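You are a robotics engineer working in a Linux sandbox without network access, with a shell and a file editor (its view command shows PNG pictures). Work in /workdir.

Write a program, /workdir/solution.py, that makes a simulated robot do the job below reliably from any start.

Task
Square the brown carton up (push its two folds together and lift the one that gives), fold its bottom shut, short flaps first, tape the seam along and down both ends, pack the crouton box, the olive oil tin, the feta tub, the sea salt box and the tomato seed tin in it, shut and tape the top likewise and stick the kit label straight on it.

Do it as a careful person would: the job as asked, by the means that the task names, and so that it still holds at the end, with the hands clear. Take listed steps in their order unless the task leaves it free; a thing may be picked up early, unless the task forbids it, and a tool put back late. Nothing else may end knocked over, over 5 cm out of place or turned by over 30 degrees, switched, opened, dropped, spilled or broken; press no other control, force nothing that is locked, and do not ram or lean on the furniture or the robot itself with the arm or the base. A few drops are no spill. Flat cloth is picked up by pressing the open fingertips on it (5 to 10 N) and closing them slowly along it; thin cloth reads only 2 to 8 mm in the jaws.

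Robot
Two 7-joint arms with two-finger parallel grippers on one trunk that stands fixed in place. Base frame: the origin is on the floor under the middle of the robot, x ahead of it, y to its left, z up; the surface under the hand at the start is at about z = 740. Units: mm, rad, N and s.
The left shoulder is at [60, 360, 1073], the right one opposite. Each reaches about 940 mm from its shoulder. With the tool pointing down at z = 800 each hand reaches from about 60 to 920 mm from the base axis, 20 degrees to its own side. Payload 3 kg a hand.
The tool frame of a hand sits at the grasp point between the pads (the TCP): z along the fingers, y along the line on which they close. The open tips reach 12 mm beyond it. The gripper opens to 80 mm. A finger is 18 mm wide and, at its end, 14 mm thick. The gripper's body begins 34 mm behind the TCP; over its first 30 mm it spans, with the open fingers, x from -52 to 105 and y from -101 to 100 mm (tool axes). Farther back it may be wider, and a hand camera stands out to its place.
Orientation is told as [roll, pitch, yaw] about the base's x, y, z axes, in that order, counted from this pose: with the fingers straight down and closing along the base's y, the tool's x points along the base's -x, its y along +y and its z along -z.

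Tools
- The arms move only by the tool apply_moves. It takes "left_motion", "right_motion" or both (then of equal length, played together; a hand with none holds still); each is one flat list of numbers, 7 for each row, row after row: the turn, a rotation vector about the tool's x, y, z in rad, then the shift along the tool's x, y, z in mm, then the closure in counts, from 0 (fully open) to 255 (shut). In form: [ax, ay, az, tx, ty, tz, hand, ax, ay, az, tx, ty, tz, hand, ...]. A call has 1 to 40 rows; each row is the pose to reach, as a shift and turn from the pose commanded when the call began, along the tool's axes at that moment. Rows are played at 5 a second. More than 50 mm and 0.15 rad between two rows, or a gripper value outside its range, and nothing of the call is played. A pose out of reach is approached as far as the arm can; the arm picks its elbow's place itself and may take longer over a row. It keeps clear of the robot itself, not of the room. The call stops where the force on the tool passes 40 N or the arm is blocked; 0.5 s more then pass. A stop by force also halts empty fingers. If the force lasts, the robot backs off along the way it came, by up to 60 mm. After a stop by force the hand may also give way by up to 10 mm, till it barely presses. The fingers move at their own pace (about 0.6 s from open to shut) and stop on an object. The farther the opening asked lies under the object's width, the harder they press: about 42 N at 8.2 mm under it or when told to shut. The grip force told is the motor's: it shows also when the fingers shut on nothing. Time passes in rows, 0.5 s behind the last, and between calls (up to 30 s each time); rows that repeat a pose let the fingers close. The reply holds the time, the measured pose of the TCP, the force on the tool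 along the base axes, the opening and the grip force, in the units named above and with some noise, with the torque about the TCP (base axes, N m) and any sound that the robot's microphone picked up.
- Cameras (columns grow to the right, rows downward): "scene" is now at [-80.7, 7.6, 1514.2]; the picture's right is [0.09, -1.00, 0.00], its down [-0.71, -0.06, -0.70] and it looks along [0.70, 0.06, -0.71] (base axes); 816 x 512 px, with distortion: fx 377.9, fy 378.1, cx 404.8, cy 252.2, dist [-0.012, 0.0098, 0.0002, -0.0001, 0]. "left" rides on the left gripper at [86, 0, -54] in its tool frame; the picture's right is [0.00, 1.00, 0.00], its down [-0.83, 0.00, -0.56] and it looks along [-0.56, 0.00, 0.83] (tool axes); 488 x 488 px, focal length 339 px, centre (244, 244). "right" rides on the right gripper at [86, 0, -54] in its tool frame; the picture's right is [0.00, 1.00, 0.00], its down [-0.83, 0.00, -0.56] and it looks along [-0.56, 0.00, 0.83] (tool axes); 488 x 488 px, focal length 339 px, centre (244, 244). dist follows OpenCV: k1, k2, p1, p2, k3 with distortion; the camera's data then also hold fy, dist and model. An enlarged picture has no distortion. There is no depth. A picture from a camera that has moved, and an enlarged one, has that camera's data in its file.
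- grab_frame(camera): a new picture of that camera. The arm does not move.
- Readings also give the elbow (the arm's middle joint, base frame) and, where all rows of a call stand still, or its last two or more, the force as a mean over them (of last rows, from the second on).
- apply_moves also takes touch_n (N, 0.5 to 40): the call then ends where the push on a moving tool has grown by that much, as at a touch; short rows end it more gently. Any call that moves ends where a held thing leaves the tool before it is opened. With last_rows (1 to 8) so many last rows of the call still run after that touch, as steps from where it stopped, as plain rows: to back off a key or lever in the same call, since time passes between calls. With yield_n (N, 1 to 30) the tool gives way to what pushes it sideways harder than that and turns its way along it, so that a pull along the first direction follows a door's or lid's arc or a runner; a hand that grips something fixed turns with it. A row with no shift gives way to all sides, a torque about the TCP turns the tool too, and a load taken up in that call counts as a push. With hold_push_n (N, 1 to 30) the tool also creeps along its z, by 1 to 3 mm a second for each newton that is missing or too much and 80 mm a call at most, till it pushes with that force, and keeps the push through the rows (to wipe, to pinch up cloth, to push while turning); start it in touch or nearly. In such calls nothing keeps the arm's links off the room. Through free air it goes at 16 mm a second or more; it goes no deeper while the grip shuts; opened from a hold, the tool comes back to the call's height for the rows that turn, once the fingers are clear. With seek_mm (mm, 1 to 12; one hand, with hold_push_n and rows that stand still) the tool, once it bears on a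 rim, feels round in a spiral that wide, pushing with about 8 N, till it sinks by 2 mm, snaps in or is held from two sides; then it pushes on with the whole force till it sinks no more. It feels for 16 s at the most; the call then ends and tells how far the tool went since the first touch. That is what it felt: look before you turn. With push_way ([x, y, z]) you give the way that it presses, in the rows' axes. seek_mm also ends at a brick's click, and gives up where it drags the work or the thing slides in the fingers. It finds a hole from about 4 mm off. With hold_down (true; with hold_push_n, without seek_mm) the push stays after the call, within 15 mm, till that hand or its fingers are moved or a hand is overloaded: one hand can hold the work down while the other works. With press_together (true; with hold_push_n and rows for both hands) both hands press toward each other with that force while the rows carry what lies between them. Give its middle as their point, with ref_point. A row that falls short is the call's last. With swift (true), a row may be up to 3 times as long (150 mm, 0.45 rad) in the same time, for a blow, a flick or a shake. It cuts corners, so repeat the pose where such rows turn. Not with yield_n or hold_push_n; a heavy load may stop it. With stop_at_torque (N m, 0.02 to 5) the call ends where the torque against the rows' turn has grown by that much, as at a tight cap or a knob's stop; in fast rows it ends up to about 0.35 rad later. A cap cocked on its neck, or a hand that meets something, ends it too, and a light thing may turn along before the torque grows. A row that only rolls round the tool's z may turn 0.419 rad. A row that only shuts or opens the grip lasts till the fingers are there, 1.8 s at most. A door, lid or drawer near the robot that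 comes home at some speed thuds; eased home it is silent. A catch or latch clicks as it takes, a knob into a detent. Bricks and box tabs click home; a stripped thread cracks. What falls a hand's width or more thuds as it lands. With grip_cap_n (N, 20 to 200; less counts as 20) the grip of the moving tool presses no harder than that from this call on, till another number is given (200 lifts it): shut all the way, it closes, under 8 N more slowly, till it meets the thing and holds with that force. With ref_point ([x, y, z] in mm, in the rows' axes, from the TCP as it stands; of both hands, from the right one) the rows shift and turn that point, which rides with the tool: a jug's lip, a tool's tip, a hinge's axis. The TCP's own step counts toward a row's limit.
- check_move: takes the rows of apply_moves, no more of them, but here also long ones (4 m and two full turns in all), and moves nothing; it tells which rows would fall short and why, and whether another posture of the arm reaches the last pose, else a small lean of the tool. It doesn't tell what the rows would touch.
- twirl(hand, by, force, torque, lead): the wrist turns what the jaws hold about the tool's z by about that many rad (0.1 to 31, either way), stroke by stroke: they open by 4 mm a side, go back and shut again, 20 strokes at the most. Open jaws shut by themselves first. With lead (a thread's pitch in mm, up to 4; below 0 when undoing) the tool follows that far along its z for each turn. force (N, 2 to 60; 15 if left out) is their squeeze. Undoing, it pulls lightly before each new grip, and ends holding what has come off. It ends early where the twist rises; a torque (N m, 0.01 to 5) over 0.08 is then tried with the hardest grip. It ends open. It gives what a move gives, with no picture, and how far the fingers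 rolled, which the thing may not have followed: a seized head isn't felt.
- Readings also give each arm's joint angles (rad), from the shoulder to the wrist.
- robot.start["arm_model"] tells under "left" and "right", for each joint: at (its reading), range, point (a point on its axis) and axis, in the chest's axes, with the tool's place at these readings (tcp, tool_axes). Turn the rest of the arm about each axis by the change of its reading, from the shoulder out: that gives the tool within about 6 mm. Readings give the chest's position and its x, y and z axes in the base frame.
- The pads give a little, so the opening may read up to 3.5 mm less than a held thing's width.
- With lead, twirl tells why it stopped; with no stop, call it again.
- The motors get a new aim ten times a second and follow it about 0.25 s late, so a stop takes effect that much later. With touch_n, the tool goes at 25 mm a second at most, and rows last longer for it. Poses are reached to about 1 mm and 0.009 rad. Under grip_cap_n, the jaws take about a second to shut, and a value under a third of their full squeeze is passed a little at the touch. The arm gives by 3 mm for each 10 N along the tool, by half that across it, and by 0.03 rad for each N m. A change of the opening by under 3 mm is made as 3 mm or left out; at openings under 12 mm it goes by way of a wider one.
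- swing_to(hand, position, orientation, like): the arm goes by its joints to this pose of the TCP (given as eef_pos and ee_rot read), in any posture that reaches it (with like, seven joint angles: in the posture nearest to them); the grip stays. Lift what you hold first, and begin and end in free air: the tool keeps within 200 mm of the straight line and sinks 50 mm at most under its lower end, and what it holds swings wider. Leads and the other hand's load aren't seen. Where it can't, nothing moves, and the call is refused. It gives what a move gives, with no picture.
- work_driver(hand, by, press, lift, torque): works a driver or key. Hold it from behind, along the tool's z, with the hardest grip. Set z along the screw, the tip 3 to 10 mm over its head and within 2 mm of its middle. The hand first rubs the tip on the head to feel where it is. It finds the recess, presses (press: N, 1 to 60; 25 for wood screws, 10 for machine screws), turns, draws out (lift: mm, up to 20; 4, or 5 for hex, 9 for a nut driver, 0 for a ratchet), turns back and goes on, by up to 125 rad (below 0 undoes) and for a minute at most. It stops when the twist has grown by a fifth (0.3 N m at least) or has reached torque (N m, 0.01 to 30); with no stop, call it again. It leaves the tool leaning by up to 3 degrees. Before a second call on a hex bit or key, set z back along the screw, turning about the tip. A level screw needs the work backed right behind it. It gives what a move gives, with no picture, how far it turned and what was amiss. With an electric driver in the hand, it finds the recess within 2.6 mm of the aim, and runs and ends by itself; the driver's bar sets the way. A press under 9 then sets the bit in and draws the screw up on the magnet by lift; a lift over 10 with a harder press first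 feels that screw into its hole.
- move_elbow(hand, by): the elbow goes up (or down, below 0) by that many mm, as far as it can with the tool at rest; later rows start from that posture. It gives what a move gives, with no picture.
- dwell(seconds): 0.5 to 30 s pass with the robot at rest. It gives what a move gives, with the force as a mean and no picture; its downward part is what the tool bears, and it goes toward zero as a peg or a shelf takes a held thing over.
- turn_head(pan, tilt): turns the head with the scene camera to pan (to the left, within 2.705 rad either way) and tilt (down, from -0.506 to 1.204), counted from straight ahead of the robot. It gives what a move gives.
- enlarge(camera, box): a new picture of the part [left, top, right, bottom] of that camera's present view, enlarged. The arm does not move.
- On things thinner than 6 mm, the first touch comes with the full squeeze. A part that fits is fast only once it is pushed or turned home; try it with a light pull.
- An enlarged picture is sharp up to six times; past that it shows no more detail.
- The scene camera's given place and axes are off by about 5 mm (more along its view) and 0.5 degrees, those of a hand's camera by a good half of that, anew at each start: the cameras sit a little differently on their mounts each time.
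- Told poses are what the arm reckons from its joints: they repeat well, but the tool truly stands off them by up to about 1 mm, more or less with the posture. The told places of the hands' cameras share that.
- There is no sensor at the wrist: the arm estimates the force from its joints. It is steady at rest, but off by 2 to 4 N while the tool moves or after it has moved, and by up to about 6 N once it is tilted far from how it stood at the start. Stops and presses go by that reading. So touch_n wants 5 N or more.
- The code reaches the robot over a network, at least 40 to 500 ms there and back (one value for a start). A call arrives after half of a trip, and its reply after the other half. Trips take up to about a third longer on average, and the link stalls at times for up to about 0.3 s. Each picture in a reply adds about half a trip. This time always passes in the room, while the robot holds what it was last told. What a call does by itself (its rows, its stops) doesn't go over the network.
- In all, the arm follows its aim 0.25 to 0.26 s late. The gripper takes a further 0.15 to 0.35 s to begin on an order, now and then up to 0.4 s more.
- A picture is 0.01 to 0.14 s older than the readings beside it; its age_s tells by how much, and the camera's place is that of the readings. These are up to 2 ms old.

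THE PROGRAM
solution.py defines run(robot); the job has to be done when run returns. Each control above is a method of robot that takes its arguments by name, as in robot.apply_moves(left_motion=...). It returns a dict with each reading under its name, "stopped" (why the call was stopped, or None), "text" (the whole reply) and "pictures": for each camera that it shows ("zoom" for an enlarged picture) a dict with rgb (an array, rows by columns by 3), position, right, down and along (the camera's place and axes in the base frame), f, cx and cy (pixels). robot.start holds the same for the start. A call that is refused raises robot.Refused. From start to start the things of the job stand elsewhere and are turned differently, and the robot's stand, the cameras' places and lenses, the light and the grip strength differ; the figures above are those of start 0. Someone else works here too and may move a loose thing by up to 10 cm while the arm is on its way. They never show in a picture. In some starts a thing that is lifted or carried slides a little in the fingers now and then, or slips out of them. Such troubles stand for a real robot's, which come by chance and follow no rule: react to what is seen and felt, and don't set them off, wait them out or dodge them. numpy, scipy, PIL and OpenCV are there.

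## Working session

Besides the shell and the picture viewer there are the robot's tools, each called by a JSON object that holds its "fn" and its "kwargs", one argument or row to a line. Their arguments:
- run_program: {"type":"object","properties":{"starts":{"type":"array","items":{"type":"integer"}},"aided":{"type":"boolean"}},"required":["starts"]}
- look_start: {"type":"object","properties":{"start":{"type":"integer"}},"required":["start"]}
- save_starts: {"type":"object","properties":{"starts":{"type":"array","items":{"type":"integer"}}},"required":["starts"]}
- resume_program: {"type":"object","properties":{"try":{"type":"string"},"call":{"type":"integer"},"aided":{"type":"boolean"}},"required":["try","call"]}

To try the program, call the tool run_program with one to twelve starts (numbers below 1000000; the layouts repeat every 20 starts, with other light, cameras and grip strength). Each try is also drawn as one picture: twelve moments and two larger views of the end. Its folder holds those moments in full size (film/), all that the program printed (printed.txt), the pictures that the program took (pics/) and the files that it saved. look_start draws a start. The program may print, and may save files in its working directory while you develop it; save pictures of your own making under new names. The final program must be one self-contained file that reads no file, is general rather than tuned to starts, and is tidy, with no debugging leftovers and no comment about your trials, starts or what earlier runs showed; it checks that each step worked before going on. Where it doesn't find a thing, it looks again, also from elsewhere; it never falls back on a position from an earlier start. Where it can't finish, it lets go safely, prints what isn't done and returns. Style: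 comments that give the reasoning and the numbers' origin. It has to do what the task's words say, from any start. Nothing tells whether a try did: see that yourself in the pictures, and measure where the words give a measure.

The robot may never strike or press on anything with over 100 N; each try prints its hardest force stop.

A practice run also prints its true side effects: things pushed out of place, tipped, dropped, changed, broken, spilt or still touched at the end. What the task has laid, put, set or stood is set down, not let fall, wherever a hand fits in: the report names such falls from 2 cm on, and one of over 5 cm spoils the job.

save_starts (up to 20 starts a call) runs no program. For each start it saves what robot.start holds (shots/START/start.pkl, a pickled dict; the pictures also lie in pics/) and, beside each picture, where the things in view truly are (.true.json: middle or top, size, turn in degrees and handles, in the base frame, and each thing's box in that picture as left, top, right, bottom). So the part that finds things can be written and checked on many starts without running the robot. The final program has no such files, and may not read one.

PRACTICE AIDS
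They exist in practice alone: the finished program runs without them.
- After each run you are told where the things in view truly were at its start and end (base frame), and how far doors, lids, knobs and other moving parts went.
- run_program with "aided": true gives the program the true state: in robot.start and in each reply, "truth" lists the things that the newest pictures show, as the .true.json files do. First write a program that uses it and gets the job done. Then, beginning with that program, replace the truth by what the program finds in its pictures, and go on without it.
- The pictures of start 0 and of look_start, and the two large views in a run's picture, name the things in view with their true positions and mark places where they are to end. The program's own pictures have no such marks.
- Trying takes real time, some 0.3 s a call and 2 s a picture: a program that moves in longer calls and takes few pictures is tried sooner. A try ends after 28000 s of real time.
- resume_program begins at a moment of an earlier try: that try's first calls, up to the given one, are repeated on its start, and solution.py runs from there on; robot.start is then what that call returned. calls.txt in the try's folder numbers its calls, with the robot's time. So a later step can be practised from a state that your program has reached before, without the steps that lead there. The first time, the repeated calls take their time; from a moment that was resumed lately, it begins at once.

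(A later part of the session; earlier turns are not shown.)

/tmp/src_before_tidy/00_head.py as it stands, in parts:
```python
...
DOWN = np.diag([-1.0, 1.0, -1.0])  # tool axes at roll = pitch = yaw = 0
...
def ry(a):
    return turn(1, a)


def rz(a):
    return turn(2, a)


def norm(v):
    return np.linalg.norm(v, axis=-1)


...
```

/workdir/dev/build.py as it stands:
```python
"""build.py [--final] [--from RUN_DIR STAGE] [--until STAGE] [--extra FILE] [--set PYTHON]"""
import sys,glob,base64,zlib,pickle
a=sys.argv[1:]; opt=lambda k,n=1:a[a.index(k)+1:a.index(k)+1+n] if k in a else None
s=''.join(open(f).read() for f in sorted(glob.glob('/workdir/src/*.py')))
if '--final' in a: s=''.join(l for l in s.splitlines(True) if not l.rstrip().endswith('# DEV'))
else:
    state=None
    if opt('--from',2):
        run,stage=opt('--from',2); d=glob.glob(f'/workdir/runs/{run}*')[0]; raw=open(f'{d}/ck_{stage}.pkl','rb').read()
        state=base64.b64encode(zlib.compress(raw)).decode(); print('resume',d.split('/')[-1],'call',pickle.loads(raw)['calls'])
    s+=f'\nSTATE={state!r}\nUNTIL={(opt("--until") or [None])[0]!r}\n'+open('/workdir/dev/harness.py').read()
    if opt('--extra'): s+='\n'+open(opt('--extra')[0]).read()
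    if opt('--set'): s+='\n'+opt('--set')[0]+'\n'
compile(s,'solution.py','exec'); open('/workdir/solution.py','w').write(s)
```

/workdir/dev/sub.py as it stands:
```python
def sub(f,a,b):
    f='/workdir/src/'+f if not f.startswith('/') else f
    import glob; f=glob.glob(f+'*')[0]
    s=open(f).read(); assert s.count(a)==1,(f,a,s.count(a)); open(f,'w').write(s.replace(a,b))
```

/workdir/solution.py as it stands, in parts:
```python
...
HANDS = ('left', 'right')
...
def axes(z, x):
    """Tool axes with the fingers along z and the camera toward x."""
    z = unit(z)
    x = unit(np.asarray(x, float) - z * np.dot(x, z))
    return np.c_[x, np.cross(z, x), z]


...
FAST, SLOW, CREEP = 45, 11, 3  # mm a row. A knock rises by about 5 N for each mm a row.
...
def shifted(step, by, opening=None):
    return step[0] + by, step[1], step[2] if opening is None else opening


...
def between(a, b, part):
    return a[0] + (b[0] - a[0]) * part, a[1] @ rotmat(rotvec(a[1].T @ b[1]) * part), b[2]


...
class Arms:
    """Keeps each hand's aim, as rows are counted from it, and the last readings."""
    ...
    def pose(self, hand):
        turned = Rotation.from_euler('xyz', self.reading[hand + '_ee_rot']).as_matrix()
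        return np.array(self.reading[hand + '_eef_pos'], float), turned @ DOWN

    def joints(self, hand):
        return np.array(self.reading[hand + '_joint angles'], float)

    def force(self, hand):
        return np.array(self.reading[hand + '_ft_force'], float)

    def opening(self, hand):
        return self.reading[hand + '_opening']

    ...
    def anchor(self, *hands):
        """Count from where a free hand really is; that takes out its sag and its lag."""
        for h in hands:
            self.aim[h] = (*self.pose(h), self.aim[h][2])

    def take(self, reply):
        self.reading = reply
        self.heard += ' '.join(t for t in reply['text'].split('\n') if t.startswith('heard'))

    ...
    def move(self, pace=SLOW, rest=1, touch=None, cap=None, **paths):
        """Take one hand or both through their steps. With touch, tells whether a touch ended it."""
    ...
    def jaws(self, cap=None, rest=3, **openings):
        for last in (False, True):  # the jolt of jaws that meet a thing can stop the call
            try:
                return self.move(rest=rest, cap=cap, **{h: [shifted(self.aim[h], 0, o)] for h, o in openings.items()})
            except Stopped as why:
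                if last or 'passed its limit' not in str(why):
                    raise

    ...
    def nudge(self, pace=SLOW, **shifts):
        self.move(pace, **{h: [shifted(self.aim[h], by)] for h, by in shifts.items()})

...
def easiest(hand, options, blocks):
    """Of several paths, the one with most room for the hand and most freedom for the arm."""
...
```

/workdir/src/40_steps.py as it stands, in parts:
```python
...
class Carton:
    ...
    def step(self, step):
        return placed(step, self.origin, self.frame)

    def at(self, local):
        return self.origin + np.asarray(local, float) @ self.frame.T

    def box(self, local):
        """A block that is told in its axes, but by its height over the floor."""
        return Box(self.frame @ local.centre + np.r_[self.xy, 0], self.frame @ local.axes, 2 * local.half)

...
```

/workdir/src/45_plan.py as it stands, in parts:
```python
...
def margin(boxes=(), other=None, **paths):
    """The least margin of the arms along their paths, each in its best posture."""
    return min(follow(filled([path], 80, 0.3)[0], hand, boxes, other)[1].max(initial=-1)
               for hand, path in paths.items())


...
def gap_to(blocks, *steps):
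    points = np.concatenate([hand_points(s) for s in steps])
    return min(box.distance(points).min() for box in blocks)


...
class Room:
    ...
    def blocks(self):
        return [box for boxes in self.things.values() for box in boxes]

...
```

```bash
cd /workdir && ./py dev/build.py --final && cat >> solution.py <<'E'

def run(robot):
    arms = Arms(robot); arms.aim = {h: (*arms.pose(h), round(arms.opening(h))) for h in HANDS}
    p0, r0, _ = arms.aim['left']; print(p0, r0.round(2).tolist(), arms.joints('left'))
    flat = axes(-Z, r0[:, 0])
    def trial(tag, r, o, dx=0):
        s = (np.array([461 + dx, 337, 784.]), r, o); out = tag + ': '
        arms.move(15, left=[shifted(s, 30 * Z)]); arms.jaws(left=o); arms.anchor('left'); arms.move(left=[shifted(s, 8 * Z)])
        try:
            for d in (4, 2.5, 1, -0.5, -2):
                arms.move(CREEP, left=[shifted(s, d * Z)]); f = arms.force('left')[2]
                out += '%.1f/%.0f' % (arms.pose('left')[0][2], f)
                arms.take(robot.dwell(seconds=0.5)); out += '/%.0f ' % arms.force('left')[2]
        except Stopped as e: out += str(e)[:90]
        print(out, arms.heard); arms.heard = ''
        arms.nudge(left=25 * Z)
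    trial('lean', r0, 12); trial('flat', flat, 12); trial('lean o0', r0, 0); trial('lean o20', r0, 20)
    trial('lean6', between((p0, flat, 0), (p0, r0, 0), .5)[1], 12); trial('lean', r0, 12, 8); trial('flat', flat, 12); trial('lean', r0, 12)
    p = robot.grab_frame(camera='left')
E
```

```text
(no output)
```

{"fn": "resume_program", "kwargs": {
  "try": "102_start24",
  "call": 524,
  "aided": true
}}

```text
start 24: the program ran to its end; ended at 1193 s after 105 calls; force stops 2, the hardest at 43 N; side effects: none; picture: runs/103_start24/film.png
truly, at the start (base frame, mm): brown carton middle [419.0, 5.0, 742.0], turned -90.0 degrees; crouton box middle [308.0, 208.0, 760.0], turned 171.0 degrees; brown carton inside top [374.0, 5.0, 828.0], turned -90.0 degrees; olive oil tin middle [323.0, 390.0, 756.0], turned 52.0 degrees; feta tub middle [449.0, 220.0, 758.0], turned -157.0 degrees; sea salt box middle [461.0, 337.0, 756.0], turned -136.0 degrees; tomato seed tin middle [303.0, -574.0, 751.0], turned -4.0 degrees; kit label middle [554.0, 250.0, 815.0], turned -90.0 degrees; brown carton back top flap middle [513.0, -165.0, 752.0], turned to 0.0 degrees (shut 90.0, open 0.0); brown carton back wall middle [419.0, -165.0, 752.0], turned to 178.0 degrees (shut 90.0, open 0.0); brown carton front top flap middle [513.0, 5.0, 742.0], turned to 0.0 degrees (shut 90.0, open 0.0); brown carton left top flap middle [509.0, 40.0, 749.0], turned to 0.0 degrees (shut 90.0, open 0.0); brown carton left wall middle [419.0, 40.0, 749.0], turned to 2.0 degrees (shut 90.0, open 0.0); brown carton back bottom flap middle [325.0, -165.0, 752.0], turned to 0.0 degrees (shut 90.0, open 0.0); brown carton front bottom flap middle [325.0, 5.0, 742.0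], turned to 0.0 degrees (shut 90.0, open 0.0); brown carton left bottom flap middle [329.0, 40.0, 749.0], turned to 0.0 degrees (shut 90.0, open 0.0)
truly, at the end (base frame, mm): brown carton middle [593.0, -70.0, 792.0], turned -70.0 degrees; crouton box middle [507.0, -6.0, 767.0], turned 20.0 degrees; olive oil tin middle [570.0, -177.0, 763.0], turned -160.0 degrees; feta tub middle [540.0, -90.0, 762.0], turned -161.0 degrees; sea salt box middle [462.0, 337.0, 756.0], turned -136.0 degrees; tomato seed tin middle [303.0, -574.0, 751.0], turned -4.0 degrees; kit label middle [554.0, 250.0, 815.0], turned -90.0 degrees; label feeder middle [580.0, 250.0, 777.0], turned -90.0 degrees; folded green t-shirt middle [416.0, 585.0, 771.0], turned -89.0 degrees; folded green t-shirt middle [419.0, 590.0, 750.0], turned -91.0 degrees; brown carton left wall middle [470.0, 15.0, 792.0], turned to 89.9 degrees (shut 90.0, open 0.0); brown carton left top flap middle [470.0, 15.0, 882.0], turned to 0.0 degrees (shut 90.0, open 0.0); planter pot middle [419.0, -695.0, 769.0], turned -90.0 degrees; brown carton left bottom flap middle [485.0, -25.0, 746.0], turned to 89.9 degrees (shut 90.0, open 0.0); green tape gun middle [450.0, -406.0, 769.0], turned 2.0 degrees; chive seedling middle [544.0, -708.0, 794.0], turned -90.0 degrees
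truly, parts that move: brown carton back top flap turns from 90 (shut) to 0 (open) degrees: 0 at the start, 0 to 0.8 on the way, 0.7 at the end; brown carton back wall turns from 90 (shut) to 0 (open) degrees: 178 at the start, 90.1 to 178 on the way, 90.1 at the end; brown carton front top flap turns from 90 (shut) to 0 (open) degrees: 0 at the start, 0 to 0 on the way, -0 at the end; brown carton left top flap turns from 90 (shut) to 0 (open) degrees: 0 at the start, 0 to 0 on the way, 0 at the end; brown carton left wall turns from 90 (shut) to 0 (open) degrees: 2 at the start, 2 to 89.9 on the way, 89.9 at the end; brown carton back bottom flap turns from 90 (shut) to 0 (open) degrees: 0 at the start, 0 to 0 on the way, 0 at the end; brown carton front bottom flap turns from 90 (shut) to 0 (open) degrees: 0 at the start, 0 to 90.1 on the way, 90.1 at the end; brown carton left bottom flap turns from 90 (shut) to 0 (open) degrees: 0 at the start, 0 to 89.9 on the way, 89.9 at the end
[461.7 337.3 854.3] [[-0.98, 0.0, 0.21], [0.0, 1.0, -0.0], [-0.21, 0.0, -0.98]] [-1.447  0.262  1.286  2.744 -1.094  0.237  0.86 ]
lean: 788.3/0/0 786.6/-0/-0 785.6/3/1 785.3/7/7 785.2/12/12  
flat: 788.0/-0/-0 787.3/-0/-0 785.1/1/1 784.0/1/1 783.8/7/7  
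lean o0: 787.9/0/0 786.6/1/1 785.5/3/3 785.3/7/7 785.2/11/11  
lean o20: 788.6/-0/0 786.9/-0/-0 785.6/0/1 785.3/6/6 785.1/9/10  
lean6: 787.9/1/1 786.9/1/1 785.2/0/0 stopped in row 2 (left hand): the force on the tool passed its limit at 43 N (the readings 
lean: 787.6/1/1 786.1/1/1 stopped in row 2 (left hand): the force on the tool passed its limit at 40 N (the readings 
flat: 788.3/-0/-0 786.7/-0/-0 785.0/1/1 784.0/3/3 783.8/7/8  
lean: 788.3/-0/-0 786.9/-0/-0 785.6/-0/0 785.3/4/4 785.1/9/9
```

```bash
cd /workdir && cat > x/tidy2.py <<'E'
from sub import sub
sub('55_', """    presses = [(box.at((0, 0, box.half[2] + 12)), rz(yaw) @ ry(lean) @ DOWN, 12)
               for lean in (0, -12) for yaw in range(-180, 180, 15)]
    path = easiest(hand, [[p, shifted(p, by)] for p in presses], job.blocks(name))
""", """    for lean in (0, -12):  # the fingertips lie flat on it if there is room for that
        presses = [(box.at((0, 0, box.half[2] + 12)), rz(yaw) @ ry(lean) @ DOWN, 12) for yaw in range(-180, 180, 15)]
        path = easiest(hand, [[p, shifted(p, by)] for p in presses], blocks)
        if gap_to(blocks, *path) > 7 and margin(blocks, **{hand: [shifted(path[0], 70 * Z)] + path}) > 0.1:
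            break
""")
sub('55_', """    by = goal.centre - box.centre
""", """    by, blocks = goal.centre - box.centre, job.blocks(name)
""")
sub('20_', """            self.move(CREEP, **{h: [shifted(self.aim[h], step[h] * way)] for h, way in ways.items()})
""", """            try:
                self.move(CREEP, **{h: [shifted(self.aim[h], step[h] * way)] for h, way in ways.items()})
            except Stopped as why:  # a fingertip's edge can jolt as it meets a thing; that leaves no load behind
                if 'passed its limit' not in str(why) or any(norm(self.force(h) - rest[h]) > 10 for h in ways):
                    raise
""")
sub('45_', "which reaches well from 300 to 700 mm from its shoulder.", "which reaches well 360 to 700 mm from its shoulder.")
sub('45_', "[:2]) - 500) - 200)", "[:2]) - 530) - 170)")
E
./py x/tidy2.py && ./py dev/build.py --final && ./py dev/unused.py
```

```text
unused []
filled 375 {'o'}
undefined set()
twice []
```

{"fn": "run_program", "kwargs": {
  "starts": [110,111,112,113,114,115,116,117,118,119],
  "aided": false
}}

```text
start 110: the program ran to its end; ended at 1431 s after 781 calls; force stops 1, the hardest at 40 N; side effects: none; picture: runs/104_start110/film.png
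truly, at the start (base frame, mm): brown carton middle [741.0, -154.0, 742.0], turned -90.0 degrees; crouton box middle [746.0, 221.0, 760.0], turned -165.0 degrees; brown carton inside top [696.0, -155.0, 828.0], turned -90.0 degrees; olive oil tin middle [519.0, 145.0, 756.0], turned -6.0 degrees; feta tub middle [544.0, -26.0, 758.0], turned -50.0 degrees; sea salt box middle [631.0, 261.0, 756.0], turned 43.0 degrees; tomato seed tin middle [497.0, -309.0, 751.0], turned 132.0 degrees; kit label middle [774.0, 77.0, 815.0], turned -104.0 degrees; brown carton back bottom flap middle [648.0, -325.0, 752.0], turned to 0.0 degrees (shut 90.0, open 0.0); brown carton front bottom flap middle [647.0, -155.0, 742.0], turned to 0.0 degrees (shut 90.0, open 0.0); brown carton right bottom flap middle [652.0, -360.0, 745.0], turned to -0.0 degrees (shut 90.0, open 0.0); brown carton left bottom flap middle [651.0, -120.0, 749.0], turned to 0.0 degrees (shut 90.0, open 0.0); folded green t-shirt middle [616.0, 435.0, 771.0], turned -89.0 degrees; brown carton back wall middle [742.0, -324.0, 752.0], turned to 178.0 degrees (shut 90.0, open 0.0); folded green t-shirt middle [619.0, 440.0, 750.0], turned -91.0 degrees; brown carton left wall middle [740.0, -119.0, 749.0], turned to 2.0 degrees (shut 90.0, open 0.0)
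truly, at the end (base frame, mm): brown carton middle [663.0, -37.0, 792.0], turned -65.0 degrees; kit label middle [550.0, -97.0, 845.0], turned -154.0 degrees; folded green t-shirt middle [616.0, 438.0, 771.0], turned -90.0 degrees; folded green t-shirt middle [621.0, 442.0, 750.0], turned -93.0 degrees
truly, parts that move: brown carton back bottom flap turns from 90 (shut) to 0 (open) degrees: 0 at the start, -0.1 to 90.3 on the way, 90 at the end; brown carton front bottom flap turns from 90 (shut) to 0 (open) degrees: 0 at the start, -0.3 to 90.3 on the way, 90 at the end; brown carton right bottom flap turns from 90 (shut) to 0 (open) degrees: -0 at the start, -0.4 to 100.7 on the way, 89.7 at the end; brown carton left bottom flap turns from 90 (shut) to 0 (open) degrees: 0 at the start, -0.1 to 98.2 on the way, 89.7 at the end; brown carton back wall turns from 90 (shut) to 0 (open) degrees: 178 at the start, 45 to 178 on the way, 90.1 at the end; brown carton left wall turns from 90 (shut) to 0 (open) degrees: 2 at the start, 2 to 135 on the way, 89.9 at the end; brown carton left top flap turns from 90 (shut) to 0 (open) degrees: 0 at the start, 0 to 98.5 on the way, 89.8 at the end; brown carton front top flap turns from 90 (shut) to 0 (open) degrees: 0 at the start, -0.8 to 90.3 on the way, 90.1 at the end
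The carton is packed, taped and labelled.

start 111: the program ran to its end; ended at 501 s after 251 calls; force stops 0; side effects: none; picture: runs/104_start111/film.png
truly, at the start (base frame, mm): brown carton middle [419.0, 105.0, 742.0], turned -90.0 degrees; crouton box middle [413.0, 291.0, 760.0], turned 168.0 degrees; brown carton inside top [374.0, 105.0, 828.0], turned -90.0 degrees; olive oil tin middle [321.0, 483.0, 756.0], turned -131.0 degrees; feta tub middle [496.0, 473.0, 758.0], turned -54.0 degrees; sea salt box middle [609.0, 171.0, 756.0], turned 27.0 degrees; tomato seed tin middle [381.0, -463.0, 751.0], turned 57.0 degrees; kit label middle [554.0, 350.0, 815.0], turned -90.0 degrees; brown carton back top flap middle [513.0, -65.0, 752.0], turned to 0.0 degrees (shut 90.0, open 0.0); leaflet middle [793.0, -10.0, 873.0], turned -90.0 degrees; brown carton front top flap middle [513.0, 105.0, 742.0], turned to 0.0 degrees (shut 90.0, open 0.0); brown carton back wall middle [419.0, -65.0, 752.0], turned to 178.0 degrees (shut 90.0, open 0.0); brown carton left top flap middle [509.0, 140.0, 749.0], turned to 0.0 degrees (shut 90.0, open 0.0); label feeder middle [580.0, 350.0, 777.0], turned -90.0 degrees; brown carton left wall middle [419.0, 140.0, 749.0], turned to 2.0 degrees (shut 90.0, open 0.0); brown carton left bottom flap middle [329.0, 140.0, 749.0], turned to 0.0 degrees (shut 90.0, open 0.0)
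truly, at the end (base frame, mm): brown carton middle [454.0, -56.0, 876.0], turned -62.0 degrees; crouton box middle [413.0, 291.0, 760.0], turned 168.0 degrees; olive oil tin middle [321.0, 483.0, 756.0], turned -131.0 degrees; feta tub middle [496.0, 473.0, 758.0], turned -54.0 degrees; sea salt box middle [609.0, 171.0, 756.0], turned 27.0 degrees; tomato seed tin middle [387.0, -475.0, 751.0], turned 48.0 degrees; kit label middle [554.0, 350.0, 815.0], turned -90.0 degrees; planter pot middle [419.0, -595.0, 769.0], turned -90.0 degrees; chive seedling middle [544.0, -608.0, 794.0], turned -90.0 degrees; planter pot middle [419.0, -681.0, 769.0], turned -90.0 degrees; folded green t-shirt middle [416.0, 685.0, 771.0], turned -89.0 degrees; green tape gun middle [481.0, -418.0, 773.0], turned 27.0 degrees; basil seedling middle [544.0, -680.0, 791.0], turned -90.0 degrees; folded green t-shirt middle [419.0, 690.0, 750.0], turned -91.0 degrees; planter pot middle [419.0, -767.0, 769.0], turned -90.0 degrees; purple basil seedling middle [544.0, -752.0, 791.0], turned -90.0 degrees
truly, parts that move: brown carton back top flap turns from 90 (shut) to 0 (open) degrees: 0 at the start, 0 to 2.4 on the way, 2.4 at the end; brown carton front top flap turns from 90 (shut) to 0 (open) degrees: 0 at the start, -1.7 to 0.2 on the way, -0.5 at the end; brown carton back wall turns from 90 (shut) to 0 (open) degrees: 178 at the start, 45 to 178 on the way, 89.8 at the end; brown carton left top flap turns from 90 (shut) to 0 (open) degrees: 0 at the start, 0 to 0 on the way, 0 at the end; brown carton left wall turns from 90 (shut) to 0 (open) degrees: 2 at the start, 2 to 135 on the way, 90.2 at the end; brown carton left bottom flap turns from 90 (shut) to 0 (open) degrees: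 0 at the start, 0 to 101.5 on the way, 87.2 at the end; brown carton front bottom flap turns from 90 (shut) to 0 (open) degrees: 0 at the start, -0.2 to 90.3 on the way, 51.4 at the end; brown carton right wall turns from 90 (shut) to 0 (open) degrees: 2 at the start, 2 to 135 on the way, 90.2 at the end
Not done (cannot find the tape gun): taping the bottom, turning it upright, standing it where it is packed, packing, folding the top, taping the top, sticking on the label

start 112: the program ran to its end; ended at 727 s after 362 calls; force stops 0; side effects: none; picture: runs/104_start112/film.png
truly, at the start (base frame, mm): brown carton middle [619.0, 55.0, 742.0], turned -90.0 degrees; crouton box middle [534.0, 260.0, 760.0], turned 0.0 degrees; brown carton inside top [574.0, 55.0, 828.0], turned -90.0 degrees; olive oil tin middle [655.0, 313.0, 756.0], turned -93.0 degrees; feta tub middle [575.0, 447.0, 758.0], turned -165.0 degrees; sea salt box middle [730.0, 203.0, 756.0], turned -1.0 degrees; tomato seed tin middle [470.0, -521.0, 751.0], turned 21.0 degrees; kit label middle [754.0, 300.0, 815.0], turned -90.0 degrees; brown carton back bottom flap middle [525.0, -115.0, 752.0], turned to 0.0 degrees (shut 90.0, open 0.0); brown carton right bottom flap middle [529.0, -150.0, 745.0], turned to -0.0 degrees (shut 90.0, open 0.0); brown carton back wall middle [619.0, -115.0, 752.0], turned to 178.0 degrees (shut 90.0, open 0.0); brown carton front bottom flap middle [525.0, 55.0, 742.0], turned to 0.0 degrees (shut 90.0, open 0.0); brown carton left bottom flap middle [529.0, 90.0, 749.0], turned to 0.0 degrees (shut 90.0, open 0.0); brown carton left wall middle [619.0, 90.0, 749.0], turned to 2.0 degrees (shut 90.0, open 0.0); brown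 carton back top flap middle [713.0, -115.0, 752.0], turned to 0.0 degrees (shut 90.0, open 0.0); brown carton front top flap middle [713.0, 55.0, 742.0], turned to 0.0 degrees (shut 90.0, open 0.0)
truly, at the end (base frame, mm): brown carton middle [490.0, -13.0, 876.0], turned -68.0 degrees; crouton box middle [534.0, 260.0, 760.0], turned 0.0 degrees; olive oil tin middle [655.0, 313.0, 756.0], turned -93.0 degrees; feta tub middle [575.0, 447.0, 758.0], turned -165.0 degrees; sea salt box middle [730.0, 205.0, 756.0], turned 0.0 degrees; tomato seed tin middle [470.0, -521.0, 751.0], turned 21.0 degrees; kit label middle [754.0, 300.0, 815.0], turned -90.0 degrees; folded green t-shirt middle [616.0, 635.0, 771.0], turned -89.0 degrees; planter pot middle [619.0, -645.0, 769.0], turned -90.0 degrees; folded green t-shirt middle [619.0, 640.0, 750.0], turned -91.0 degrees
truly, parts that move: brown carton back bottom flap turns from 90 (shut) to 0 (open) degrees: 0 at the start, 0 to 90.3 on the way, 46.8 at the end; brown carton right bottom flap turns from 90 (shut) to 0 (open) degrees: -0 at the start, -0.3 to 100.1 on the way, 87.2 at the end; brown carton back wall turns from 90 (shut) to 0 (open) degrees: 178 at the start, 45 to 178 on the way, 90.2 at the end; brown carton front bottom flap turns from 90 (shut) to 0 (open) degrees: 0 at the start, -0.3 to 90.3 on the way, 50.4 at the end; brown carton left bottom flap turns from 90 (shut) to 0 (open) degrees: 0 at the start, 0 to 99.7 on the way, 87.4 at the end; brown carton left wall turns from 90 (shut) to 0 (open) degrees: 2 at the start, 2 to 135 on the way, 89.8 at the end; brown carton back top flap turns from 90 (shut) to 0 (open) degrees: 0 at the start, 0 to 2.4 on the way, 1.4 at the end; brown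 carton front top flap turns from 90 (shut) to 0 (open) degrees: 0 at the start, -1.7 to 0.5 on the way, 0 at the end
Not done (cannot pick up the tape gun): taping the bottom, turning it upright, standing it where it is packed, packing, folding the top, taping the top, sticking on the label

start 113: the program ran to its end; ended at 1382 s after 747 calls; force stops 0; side effects: none; picture: runs/104_start113/film.png
truly, at the start (base frame, mm): crouton box middle [374.0, 187.0, 760.0], turned 36.0 degrees; brown carton inside top [424.0, 5.0, 828.0], turned -90.0 degrees; olive oil tin middle [361.0, 344.0, 756.0], turned -58.0 degrees; feta tub middle [463.0, 369.0, 758.0], turned -172.0 degrees; sea salt box middle [513.0, 194.0, 756.0], turned 99.0 degrees; tomato seed tin middle [400.0, -553.0, 751.0], turned 172.0 degrees; kit label middle [604.0, 250.0, 815.0], turned -90.0 degrees; label feeder middle [630.0, 250.0, 777.0], turned -90.0 degrees; brown carton back top flap middle [563.0, -165.0, 752.0], turned to 0.0 degrees (shut 90.0, open 0.0); brown carton back wall middle [469.0, -165.0, 752.0], turned to 178.0 degrees (shut 90.0, open 0.0); folded green t-shirt middle [466.0, 585.0, 771.0], turned -89.0 degrees; leaflet middle [843.0, -110.0, 873.0], turned -90.0 degrees; folded green t-shirt middle [469.0, 590.0, 750.0], turned -91.0 degrees; brown carton front top flap middle [563.0, 5.0, 742.0], turned to 0.0 degrees (shut 90.0, open 0.0); brown carton back bottom flap middle [375.0, -165.0, 752.0], turned to 0.0 degrees (shut 90.0, open 0.0); brown carton left top flap middle [559.0, 40.0, 749.0], turned to 0.0 degrees (shut 90.0, open 0.0)
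truly, at the end (base frame, mm): brown carton middle [628.0, -100.0, 792.0], turned -65.0 degrees; kit label middle [513.0, -158.0, 845.0], turned -154.0 degrees; folded green t-shirt middle [466.0, 585.0, 771.0], turned -89.0 degrees; folded green t-shirt middle [469.0, 590.0, 750.0], turned -91.0 degrees; planter pot middle [469.0, -695.0, 769.0], turned -90.0 degrees; green tape gun middle [497.0, -406.0, 769.0], turned 2.0 degrees; chive seedling middle [594.0, -708.0, 794.0], turned -90.0 degrees; planter pot middle [469.0, -781.0, 769.0], turned -90.0 degrees; basil seedling middle [594.0, -780.0, 791.0], turned -90.0 degrees
truly, parts that move: brown carton back top flap turns from 90 (shut) to 0 (open) degrees: 0 at the start, 0 to 90.3 on the way, 90.1 at the end; brown carton back wall turns from 90 (shut) to 0 (open) degrees: 178 at the start, 45 to 178 on the way, 90.1 at the end; brown carton front top flap turns from 90 (shut) to 0 (open) degrees: 0 at the start, -1.8 to 90.3 on the way, 90.1 at the end; brown carton back bottom flap turns from 90 (shut) to 0 (open) degrees: 0 at the start, 0 to 90.3 on the way, 90 at the end; brown carton left top flap turns from 90 (shut) to 0 (open) degrees: 0 at the start, 0 to 97.8 on the way, 89.8 at the end; brown carton right wall turns from 90 (shut) to 0 (open) degrees: 2 at the start, 2 to 135 on the way, 89.9 at the end; brown carton right bottom flap turns from 90 (shut) to 0 (open) degrees: -0 at the start, -0 to 100.5 on the way, 89.7 at the end; brown carton right top flap turns from 90 (shut) to 0 (open) degrees: -0 at the start, -0 to 99.6 on the way, 89.8 at the end
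The carton is packed, taped and labelled.

start 114: the program ran to its end; ended at 1411 s after 776 calls; force stops 0; side effects: none; picture: runs/104_start114/film.png
truly, at the start (base frame, mm): brown carton middle [434.0, 61.0, 742.0], turned -88.0 degrees; crouton box middle [441.0, 299.0, 760.0], turned -103.0 degrees; brown carton inside top [389.0, 59.0, 828.0], turned -88.0 degrees; olive oil tin middle [365.0, 485.0, 756.0], turned 16.0 degrees; feta tub middle [673.0, 104.0, 758.0], turned -51.0 degrees; sea salt box middle [501.0, 472.0, 756.0], turned 175.0 degrees; tomato seed tin middle [386.0, -515.0, 751.0], turned 0.0 degrees; kit label middle [580.0, 367.0, 815.0], turned -98.0 degrees; brown carton back top flap middle [535.0, -105.0, 752.0], turned to 0.0 degrees (shut 90.0, open 0.0); brown carton back wall middle [441.0, -109.0, 752.0], turned to 178.0 degrees (shut 90.0, open 0.0); label feeder middle [606.0, 363.0, 777.0], turned -98.0 degrees; brown carton front top flap middle [528.0, 65.0, 742.0], turned to 0.0 degrees (shut 90.0, open 0.0); brown carton back bottom flap middle [347.0, -113.0, 752.0], turned to 0.0 degrees (shut 90.0, open 0.0); brown carton left top flap middle [522.0, 100.0, 749.0], turned to 0.0 degrees (shut 90.0, open 0.0); brown carton left wall middle [432.0, 96.0, 749.0], turned to 2.0 degrees (shut 90.0, open 0.0); green tape gun middle [493.0, -307.0, 769.0], turned -10.0 degrees
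truly, at the end (base frame, mm): brown carton middle [604.0, 47.0, 792.0], turned -64.0 degrees; kit label middle [494.0, -19.0, 845.0], turned -154.0 degrees; planter pot middle [469.0, -595.0, 769.0], turned -90.0 degrees; folded green t-shirt middle [466.0, 685.0, 771.0], turned -89.0 degrees; planter pot middle [469.0, -681.0, 769.0], turned -90.0 degrees; chive seedling middle [594.0, -608.0, 794.0], turned -90.0 degrees; folded green t-shirt middle [469.0, 690.0, 750.0], turned -91.0 degrees; basil seedling middle [594.0, -680.0, 791.0], turned -90.0 degrees; planter pot middle [469.0, -767.0, 769.0], turned -90.0 degrees; green tape gun middle [492.0, -307.0, 769.0], turned -10.0 degrees; purple basil seedling middle [594.0, -752.0, 791.0], turned -90.0 degrees; label feeder middle [606.0, 363.0, 777.0], turned -98.0 degrees; seedling holder middle [594.0, -680.0, 754.0], turned -90.0 degrees
truly, parts that move: brown carton back top flap turns from 90 (shut) to 0 (open) degrees: 0 at the start, 0 to 90.3 on the way, 90.1 at the end; brown carton back wall turns from 90 (shut) to 0 (open) degrees: 178 at the start, 45 to 178 on the way, 90.1 at the end; brown carton front top flap turns from 90 (shut) to 0 (open) degrees: 0 at the start, -1.9 to 90.3 on the way, 90.1 at the end; brown carton back bottom flap turns from 90 (shut) to 0 (open) degrees: 0 at the start, 0 to 90.3 on the way, 90 at the end; brown carton left top flap turns from 90 (shut) to 0 (open) degrees: 0 at the start, 0 to 102.6 on the way, 89.9 at the end; brown carton left wall turns from 90 (shut) to 0 (open) degrees: 2 at the start, 2 to 135 on the way, 89.9 at the end; brown carton right top flap turns from 90 (shut) to 0 (open) degrees: -0 at the start, -0 to 100.5 on the way, 89.9 at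 the end; brown carton right wall turns from 90 (shut) to 0 (open) degrees: 2 at the start, 2 to 135 on the way, 89.9 at the end
The carton is packed, taped and labelled.

start 115: the program ran to its end; ended at 1188 s after 729 calls; force stops 0; side effects: none; picture: runs/104_start115/film.png
truly, at the start (base frame, mm): brown carton middle [531.0, 33.0, 742.0], turned -67.0 degrees; crouton box middle [490.0, 248.0, 760.0], turned -46.0 degrees; brown carton inside top [490.0, 16.0, 828.0], turned -67.0 degrees; olive oil tin middle [479.0, 348.0, 756.0], turned 0.0 degrees; feta tub middle [601.0, 359.0, 758.0], turned -175.0 degrees; sea salt box middle [460.0, 438.0, 756.0], turned -67.0 degrees; tomato seed tin middle [452.0, -467.0, 751.0], turned 76.0 degrees; kit label middle [732.0, 285.0, 815.0], turned -69.0 degrees; brown carton back wall middle [598.0, -123.0, 752.0], turned to 178.0 degrees (shut 90.0, open 0.0); brown carton back bottom flap middle [512.0, -160.0, 752.0], turned to 0.0 degrees (shut 90.0, open 0.0); brown carton back top flap middle [684.0, -86.0, 752.0], turned to 0.0 degrees (shut 90.0, open 0.0); brown carton front bottom flap middle [445.0, -4.0, 742.0], turned to 0.0 degrees (shut 90.0, open 0.0); brown carton left wall middle [517.0, 65.0, 749.0], turned to 2.0 degrees (shut 90.0, open 0.0); brown carton left bottom flap middle [435.0, 30.0, 749.0], turned to 0.0 degrees (shut 90.0, open 0.0); label feeder middle [756.0, 295.0, 777.0], turned -69.0 degrees; brown carton front top flap middle [617.0, 70.0, 742.0], turned to 0.0 degrees (shut 90.0, open 0.0)
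truly, at the end (base frame, mm): brown carton middle [668.0, 44.0, 792.0], turned -64.0 degrees; kit label middle [555.0, -15.0, 845.0], turned -154.0 degrees; folded green t-shirt middle [566.0, 635.0, 771.0], turned -89.0 degrees; planter pot middle [569.0, -645.0, 769.0], turned -90.0 degrees; folded green t-shirt middle [569.0, 640.0, 750.0], turned -91.0 degrees; planter pot middle [569.0, -731.0, 769.0], turned -90.0 degrees
truly, parts that move: brown carton back wall turns from 90 (shut) to 0 (open) degrees: 178 at the start, 45 to 178 on the way, 90 at the end; brown carton back bottom flap turns from 90 (shut) to 0 (open) degrees: 0 at the start, -0.4 to 90.3 on the way, 90 at the end; brown carton back top flap turns from 90 (shut) to 0 (open) degrees: 0 at the start, -0.1 to 90.3 on the way, 90.1 at the end; brown carton front bottom flap turns from 90 (shut) to 0 (open) degrees: 0 at the start, -0.3 to 90.3 on the way, 90 at the end; brown carton left wall turns from 90 (shut) to 0 (open) degrees: 2 at the start, 2 to 135 on the way, 90 at the end; brown carton left bottom flap turns from 90 (shut) to 0 (open) degrees: 0 at the start, -0.3 to 102.2 on the way, 89.7 at the end; brown carton front top flap turns from 90 (shut) to 0 (open) degrees: 0 at the start, -1.3 to 90.3 on the way, 90.1 at the end; brown carton right bottom flap turns from 90 (shut) to 0 (open) degrees: -0 at the start, -0.1 to 101.1 on the way, 89.7 at the end
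The carton is packed, taped and labelled.

start 116: the program ran to its end; ended at 1130 s after 706 calls; force stops 0; side effects: none; picture: runs/104_start116/film.png
truly, at the start (base frame, mm): brown carton middle [604.0, 19.0, 742.0], turned -86.0 degrees; crouton box middle [520.0, 271.0, 760.0], turned 6.0 degrees; brown carton inside top [560.0, 16.0, 828.0], turned -86.0 degrees; olive oil tin middle [401.0, -17.0, 756.0], turned 63.0 degrees; feta tub middle [400.0, 352.0, 758.0], turned -31.0 degrees; sea salt box middle [479.0, 440.0, 756.0], turned 162.0 degrees; tomato seed tin middle [470.0, -491.0, 751.0], turned 132.0 degrees; kit label middle [718.0, 261.0, 815.0], turned -106.0 degrees; brown carton back wall middle [616.0, -151.0, 752.0], turned to 178.0 degrees (shut 90.0, open 0.0); brown carton back bottom flap middle [522.0, -157.0, 752.0], turned to 0.0 degrees (shut 90.0, open 0.0); brown carton right bottom flap middle [529.0, -192.0, 745.0], turned to -0.0 degrees (shut 90.0, open 0.0); green tape gun middle [576.0, -362.0, 769.0], turned -1.0 degrees; brown carton back top flap middle [709.0, -144.0, 752.0], turned to 0.0 degrees (shut 90.0, open 0.0); label feeder middle [743.0, 254.0, 777.0], turned -106.0 degrees; brown carton front bottom flap middle [510.0, 12.0, 742.0], turned to 0.0 degrees (shut 90.0, open 0.0); brown carton left wall middle [602.0, 54.0, 749.0], turned to 2.0 degrees (shut 90.0, open 0.0)
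truly, at the end (base frame, mm): brown carton middle [688.0, 39.0, 792.0], turned -69.0 degrees; kit label middle [574.0, -19.0, 845.0], turned -159.0 degrees; folded green t-shirt middle [516.0, 635.0, 771.0], turned -89.0 degrees; planter pot middle [519.0, -645.0, 769.0], turned -90.0 degrees; folded green t-shirt middle [519.0, 639.0, 750.0], turned -91.0 degrees; planter pot middle [519.0, -731.0, 769.0], turned -90.0 degrees; chive seedling middle [644.0, -658.0, 794.0], turned -90.0 degrees; green tape gun middle [576.0, -362.0, 769.0], turned -1.0 degrees; basil seedling middle [644.0, -730.0, 791.0], turned -90.0 degrees
truly, parts that move: brown carton back wall turns from 90 (shut) to 0 (open) degrees: 178 at the start, 45 to 178 on the way, 90.1 at the end; brown carton back bottom flap turns from 90 (shut) to 0 (open) degrees: 0 at the start, -0.5 to 90.3 on the way, 90 at the end; brown carton right bottom flap turns from 90 (shut) to 0 (open) degrees: -0 at the start, -0.3 to 100.3 on the way, 89.7 at the end; brown carton back top flap turns from 90 (shut) to 0 (open) degrees: 0 at the start, -0.1 to 90.3 on the way, 90.1 at the end; brown carton front bottom flap turns from 90 (shut) to 0 (open) degrees: 0 at the start, -0.5 to 90.3 on the way, 90 at the end; brown carton left wall turns from 90 (shut) to 0 (open) degrees: 2 at the start, 2 to 135 on the way, 89.9 at the end; brown carton right wall turns from 90 (shut) to 0 (open) degrees: 2 at the start, 2 to 135 on the way, 89.9 at the end; brown carton left bottom flap turns from 90 (shut) to 0 (open) degrees: 0 at the start, -0.1 to 99.3 on the way, 89.7 at the end
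The carton is packed, taped and labelled.

start 117: the program ran to its end; ended at 1298 s after 750 calls; force stops 0; side effects: none; picture: runs/104_start117/film.png
truly, at the start (base frame, mm): brown carton middle [500.0, 13.0, 742.0], turned -89.0 degrees; crouton box middle [500.0, 380.0, 760.0], turned 73.0 degrees; brown carton inside top [455.0, 12.0, 828.0], turned -89.0 degrees; olive oil tin middle [652.0, 407.0, 756.0], turned -177.0 degrees; feta tub middle [573.0, 205.0, 758.0], turned 180.0 degrees; sea salt box middle [402.0, 381.0, 756.0], turned -8.0 degrees; tomato seed tin middle [601.0, -519.0, 751.0], turned 91.0 degrees; kit label middle [736.0, 265.0, 815.0], turned -71.0 degrees; brown carton back wall middle [503.0, -157.0, 752.0], turned to 178.0 degrees (shut 90.0, open 0.0); brown carton back top flap middle [596.0, -156.0, 752.0], turned to 0.0 degrees (shut 90.0, open 0.0); brown carton back bottom flap middle [409.0, -159.0, 752.0], turned to 0.0 degrees (shut 90.0, open 0.0); green tape gun middle [528.0, -334.0, 769.0], turned -9.0 degrees; brown carton front top flap middle [594.0, 14.0, 742.0], turned to 0.0 degrees (shut 90.0, open 0.0); brown carton left wall middle [499.0, 48.0, 749.0], turned to 2.0 degrees (shut 90.0, open 0.0); brown carton left top flap middle [589.0, 49.0, 749.0], turned to 0.0 degrees (shut 90.0, open 0.0); brown carton front bottom flap middle [406.0, 11.0, 742.0], turned to 0.0 degrees (shut 90.0, open 0.0)
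truly, at the end (base frame, mm): brown carton middle [689.0, 0.0, 792.0], turned -70.0 degrees; kit label middle [573.0, -56.0, 845.0], turned -159.0 degrees; folded green t-shirt middle [516.0, 635.0, 771.0], turned -89.0 degrees; planter pot middle [519.0, -645.0, 769.0], turned -90.0 degrees; folded green t-shirt middle [519.0, 640.0, 750.0], turned -91.0 degrees; planter pot middle [519.0, -731.0, 769.0], turned -90.0 degrees; chive seedling middle [644.0, -658.0, 794.0], turned -90.0 degrees; green tape gun middle [527.0, -333.0, 769.0], turned -9.0 degrees; basil seedling middle [644.0, -730.0, 791.0], turned -90.0 degrees
truly, parts that move: brown carton back wall turns from 90 (shut) to 0 (open) degrees: 178 at the start, 45 to 178 on the way, 90.1 at the end; brown carton back top flap turns from 90 (shut) to 0 (open) degrees: 0 at the start, 0 to 90.3 on the way, 90.1 at the end; brown carton back bottom flap turns from 90 (shut) to 0 (open) degrees: 0 at the start, 0 to 90.3 on the way, 90 at the end; brown carton front top flap turns from 90 (shut) to 0 (open) degrees: 0 at the start, -1.3 to 90.3 on the way, 90.1 at the end; brown carton left wall turns from 90 (shut) to 0 (open) degrees: 2 at the start, 2 to 135 on the way, 89.9 at the end; brown carton left top flap turns from 90 (shut) to 0 (open) degrees: 0 at the start, 0 to 101 on the way, 89.8 at the end; brown carton front bottom flap turns from 90 (shut) to 0 (open) degrees: 0 at the start, -0.1 to 90.3 on the way, 90 at the end; brown carton right bottom flap turns from 90 (shut) to 0 (open) degrees: -0 at the start, -0.1 to 100.2 on the way, 89.7 at the end
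The carton is packed, taped and labelled.

start 118: the program ran to its end; ended at 1161 s after 723 calls; force stops 0; side effects: none; picture: runs/104_start118/film.png
truly, at the start (base frame, mm): brown carton middle [622.0, 84.0, 742.0], turned -85.0 degrees; crouton box middle [516.0, 283.0, 760.0], turned 151.0 degrees; brown carton inside top [578.0, 81.0, 828.0], turned -85.0 degrees; olive oil tin middle [446.0, 436.0, 756.0], turned -56.0 degrees; feta tub middle [658.0, 319.0, 758.0], turned -27.0 degrees; sea salt box middle [672.0, 451.0, 756.0], turned 35.0 degrees; tomato seed tin middle [572.0, -492.0, 751.0], turned -116.0 degrees; kit label middle [791.0, 322.0, 815.0], turned -106.0 degrees; brown carton back bottom flap middle [543.0, -93.0, 752.0], turned to 0.0 degrees (shut 90.0, open 0.0); brown carton right bottom flap middle [549.0, -127.0, 745.0], turned to -0.0 degrees (shut 90.0, open 0.0); brown carton front bottom flap middle [529.0, 77.0, 742.0], turned to 0.0 degrees (shut 90.0, open 0.0); brown carton back wall middle [636.0, -85.0, 752.0], turned to 178.0 degrees (shut 90.0, open 0.0); brown carton left bottom flap middle [530.0, 112.0, 749.0], turned to 0.0 degrees (shut 90.0, open 0.0); brown carton left wall middle [620.0, 119.0, 749.0], turned to 2.0 degrees (shut 90.0, open 0.0); green tape gun middle [583.0, -273.0, 769.0], turned 3.0 degrees; brown carton back top flap middle [730.0, -78.0, 752.0], turned to 0.0 degrees (shut 90.0, open 0.0)
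truly, at the end (base frame, mm): brown carton middle [669.0, 43.0, 792.0], turned -64.0 degrees; kit label middle [556.0, -21.0, 845.0], turned -154.0 degrees; planter pot middle [569.0, -595.0, 769.0], turned -90.0 degrees; folded green t-shirt middle [566.0, 685.0, 771.0], turned -89.0 degrees; planter pot middle [569.0, -681.0, 769.0], turned -90.0 degrees; folded green t-shirt middle [569.0, 689.0, 750.0], turned -91.0 degrees; planter pot middle [569.0, -767.0, 769.0], turned -90.0 degrees; chive seedling middle [694.0, -608.0, 794.0], turned -90.0 degrees
truly, parts that move: brown carton back bottom flap turns from 90 (shut) to 0 (open) degrees: 0 at the start, 0 to 90.3 on the way, 90 at the end; brown carton right bottom flap turns from 90 (shut) to 0 (open) degrees: -0 at the start, -0 to 100.2 on the way, 89.7 at the end; brown carton front bottom flap turns from 90 (shut) to 0 (open) degrees: 0 at the start, -0.1 to 90.3 on the way, 90 at the end; brown carton back wall turns from 90 (shut) to 0 (open) degrees: 178 at the start, 45 to 178 on the way, 90.1 at the end; brown carton left bottom flap turns from 90 (shut) to 0 (open) degrees: 0 at the start, 0 to 98.9 on the way, 89.7 at the end; brown carton left wall turns from 90 (shut) to 0 (open) degrees: 2 at the start, 2 to 135 on the way, 89.9 at the end; brown carton back top flap turns from 90 (shut) to 0 (open) degrees: 0 at the start, 0 to 90.3 on the way, 90.1 at the end; brown carton left top flap turns from 90 (shut) to 0 (open) degrees: 0 at the start, 0 to 102.9 on the way, 89.9 at the end
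The carton is packed, taped and labelled.

start 119: the program ran to its end; ended at 1458 s after 762 calls; force stops 0; side effects: none; picture: runs/104_start119/film.png
truly, at the start (base frame, mm): brown carton middle [519.0, 205.0, 742.0], turned -90.0 degrees; crouton box middle [580.0, 583.0, 760.0], turned -88.0 degrees; brown carton inside top [474.0, 205.0, 828.0], turned -90.0 degrees; olive oil tin middle [451.0, 560.0, 756.0], turned -74.0 degrees; feta tub middle [538.0, 455.0, 758.0], turned 91.0 degrees; sea salt box middle [467.0, 450.0, 756.0], turned -105.0 degrees; tomato seed tin middle [442.0, -364.0, 751.0], turned 16.0 degrees; kit label middle [654.0, 450.0, 815.0], turned -90.0 degrees; brown carton back top flap middle [613.0, 35.0, 752.0], turned to 0.0 degrees (shut 90.0, open 0.0); leaflet middle [893.0, 90.0, 873.0], turned -90.0 degrees; brown carton back wall middle [519.0, 35.0, 752.0], turned to 178.0 degrees (shut 90.0, open 0.0); brown carton front top flap middle [613.0, 205.0, 742.0], turned to 0.0 degrees (shut 90.0, open 0.0); green tape gun middle [548.0, -206.0, 769.0], turned 2.0 degrees; brown carton left top flap middle [609.0, 240.0, 749.0], turned to 0.0 degrees (shut 90.0, open 0.0); brown carton back bottom flap middle [425.0, 35.0, 752.0], turned to 0.0 degrees (shut 90.0, open 0.0); brown carton left wall middle [519.0, 240.0, 749.0], turned to 2.0 degrees (shut 90.0, open 0.0)
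truly, at the end (base frame, mm): brown carton middle [646.0, 67.0, 792.0], turned -64.0 degrees; kit label middle [535.0, 3.0, 845.0], turned -154.0 degrees; planter pot middle [519.0, -581.0, 769.0], turned -90.0 degrees; planter pot middle [519.0, -495.0, 769.0], turned -90.0 degrees; planter pot middle [519.0, -667.0, 769.0], turned -90.0 degrees; basil seedling middle [644.0, -580.0, 791.0], turned -90.0 degrees; chive seedling middle [644.0, -508.0, 794.0], turned -90.0 degrees; purple basil seedling middle [644.0, -652.0, 791.0], turned -90.0 degrees; folded green t-shirt middle [516.0, 785.0, 771.0], turned -89.0 degrees; seedling holder middle [644.0, -580.0, 754.0], turned -90.0 degrees
truly, parts that move: brown carton back top flap turns from 90 (shut) to 0 (open) degrees: 0 at the start, 0 to 90.3 on the way, 90.1 at the end; brown carton back wall turns from 90 (shut) to 0 (open) degrees: 178 at the start, 45 to 178 on the way, 90.1 at the end; brown carton front top flap turns from 90 (shut) to 0 (open) degrees: 0 at the start, -1.2 to 90.3 on the way, 90.1 at the end; brown carton left top flap turns from 90 (shut) to 0 (open) degrees: 0 at the start, -0.1 to 100.1 on the way, 89.8 at the end; brown carton back bottom flap turns from 90 (shut) to 0 (open) degrees: 0 at the start, -0.2 to 90.3 on the way, 90 at the end; brown carton left wall turns from 90 (shut) to 0 (open) degrees: 2 at the start, 2 to 135 on the way, 89.9 at the end; brown carton left bottom flap turns from 90 (shut) to 0 (open) degrees: 0 at the start, 0 to 100.3 on the way, 89.7 at the end; brown carton front bottom flap turns from 90 (shut) to 0 (open) degrees: 0 at the start, -0.2 to 90.3 on the way, 90 at the end
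The carton is packed, taped and labelled.
```

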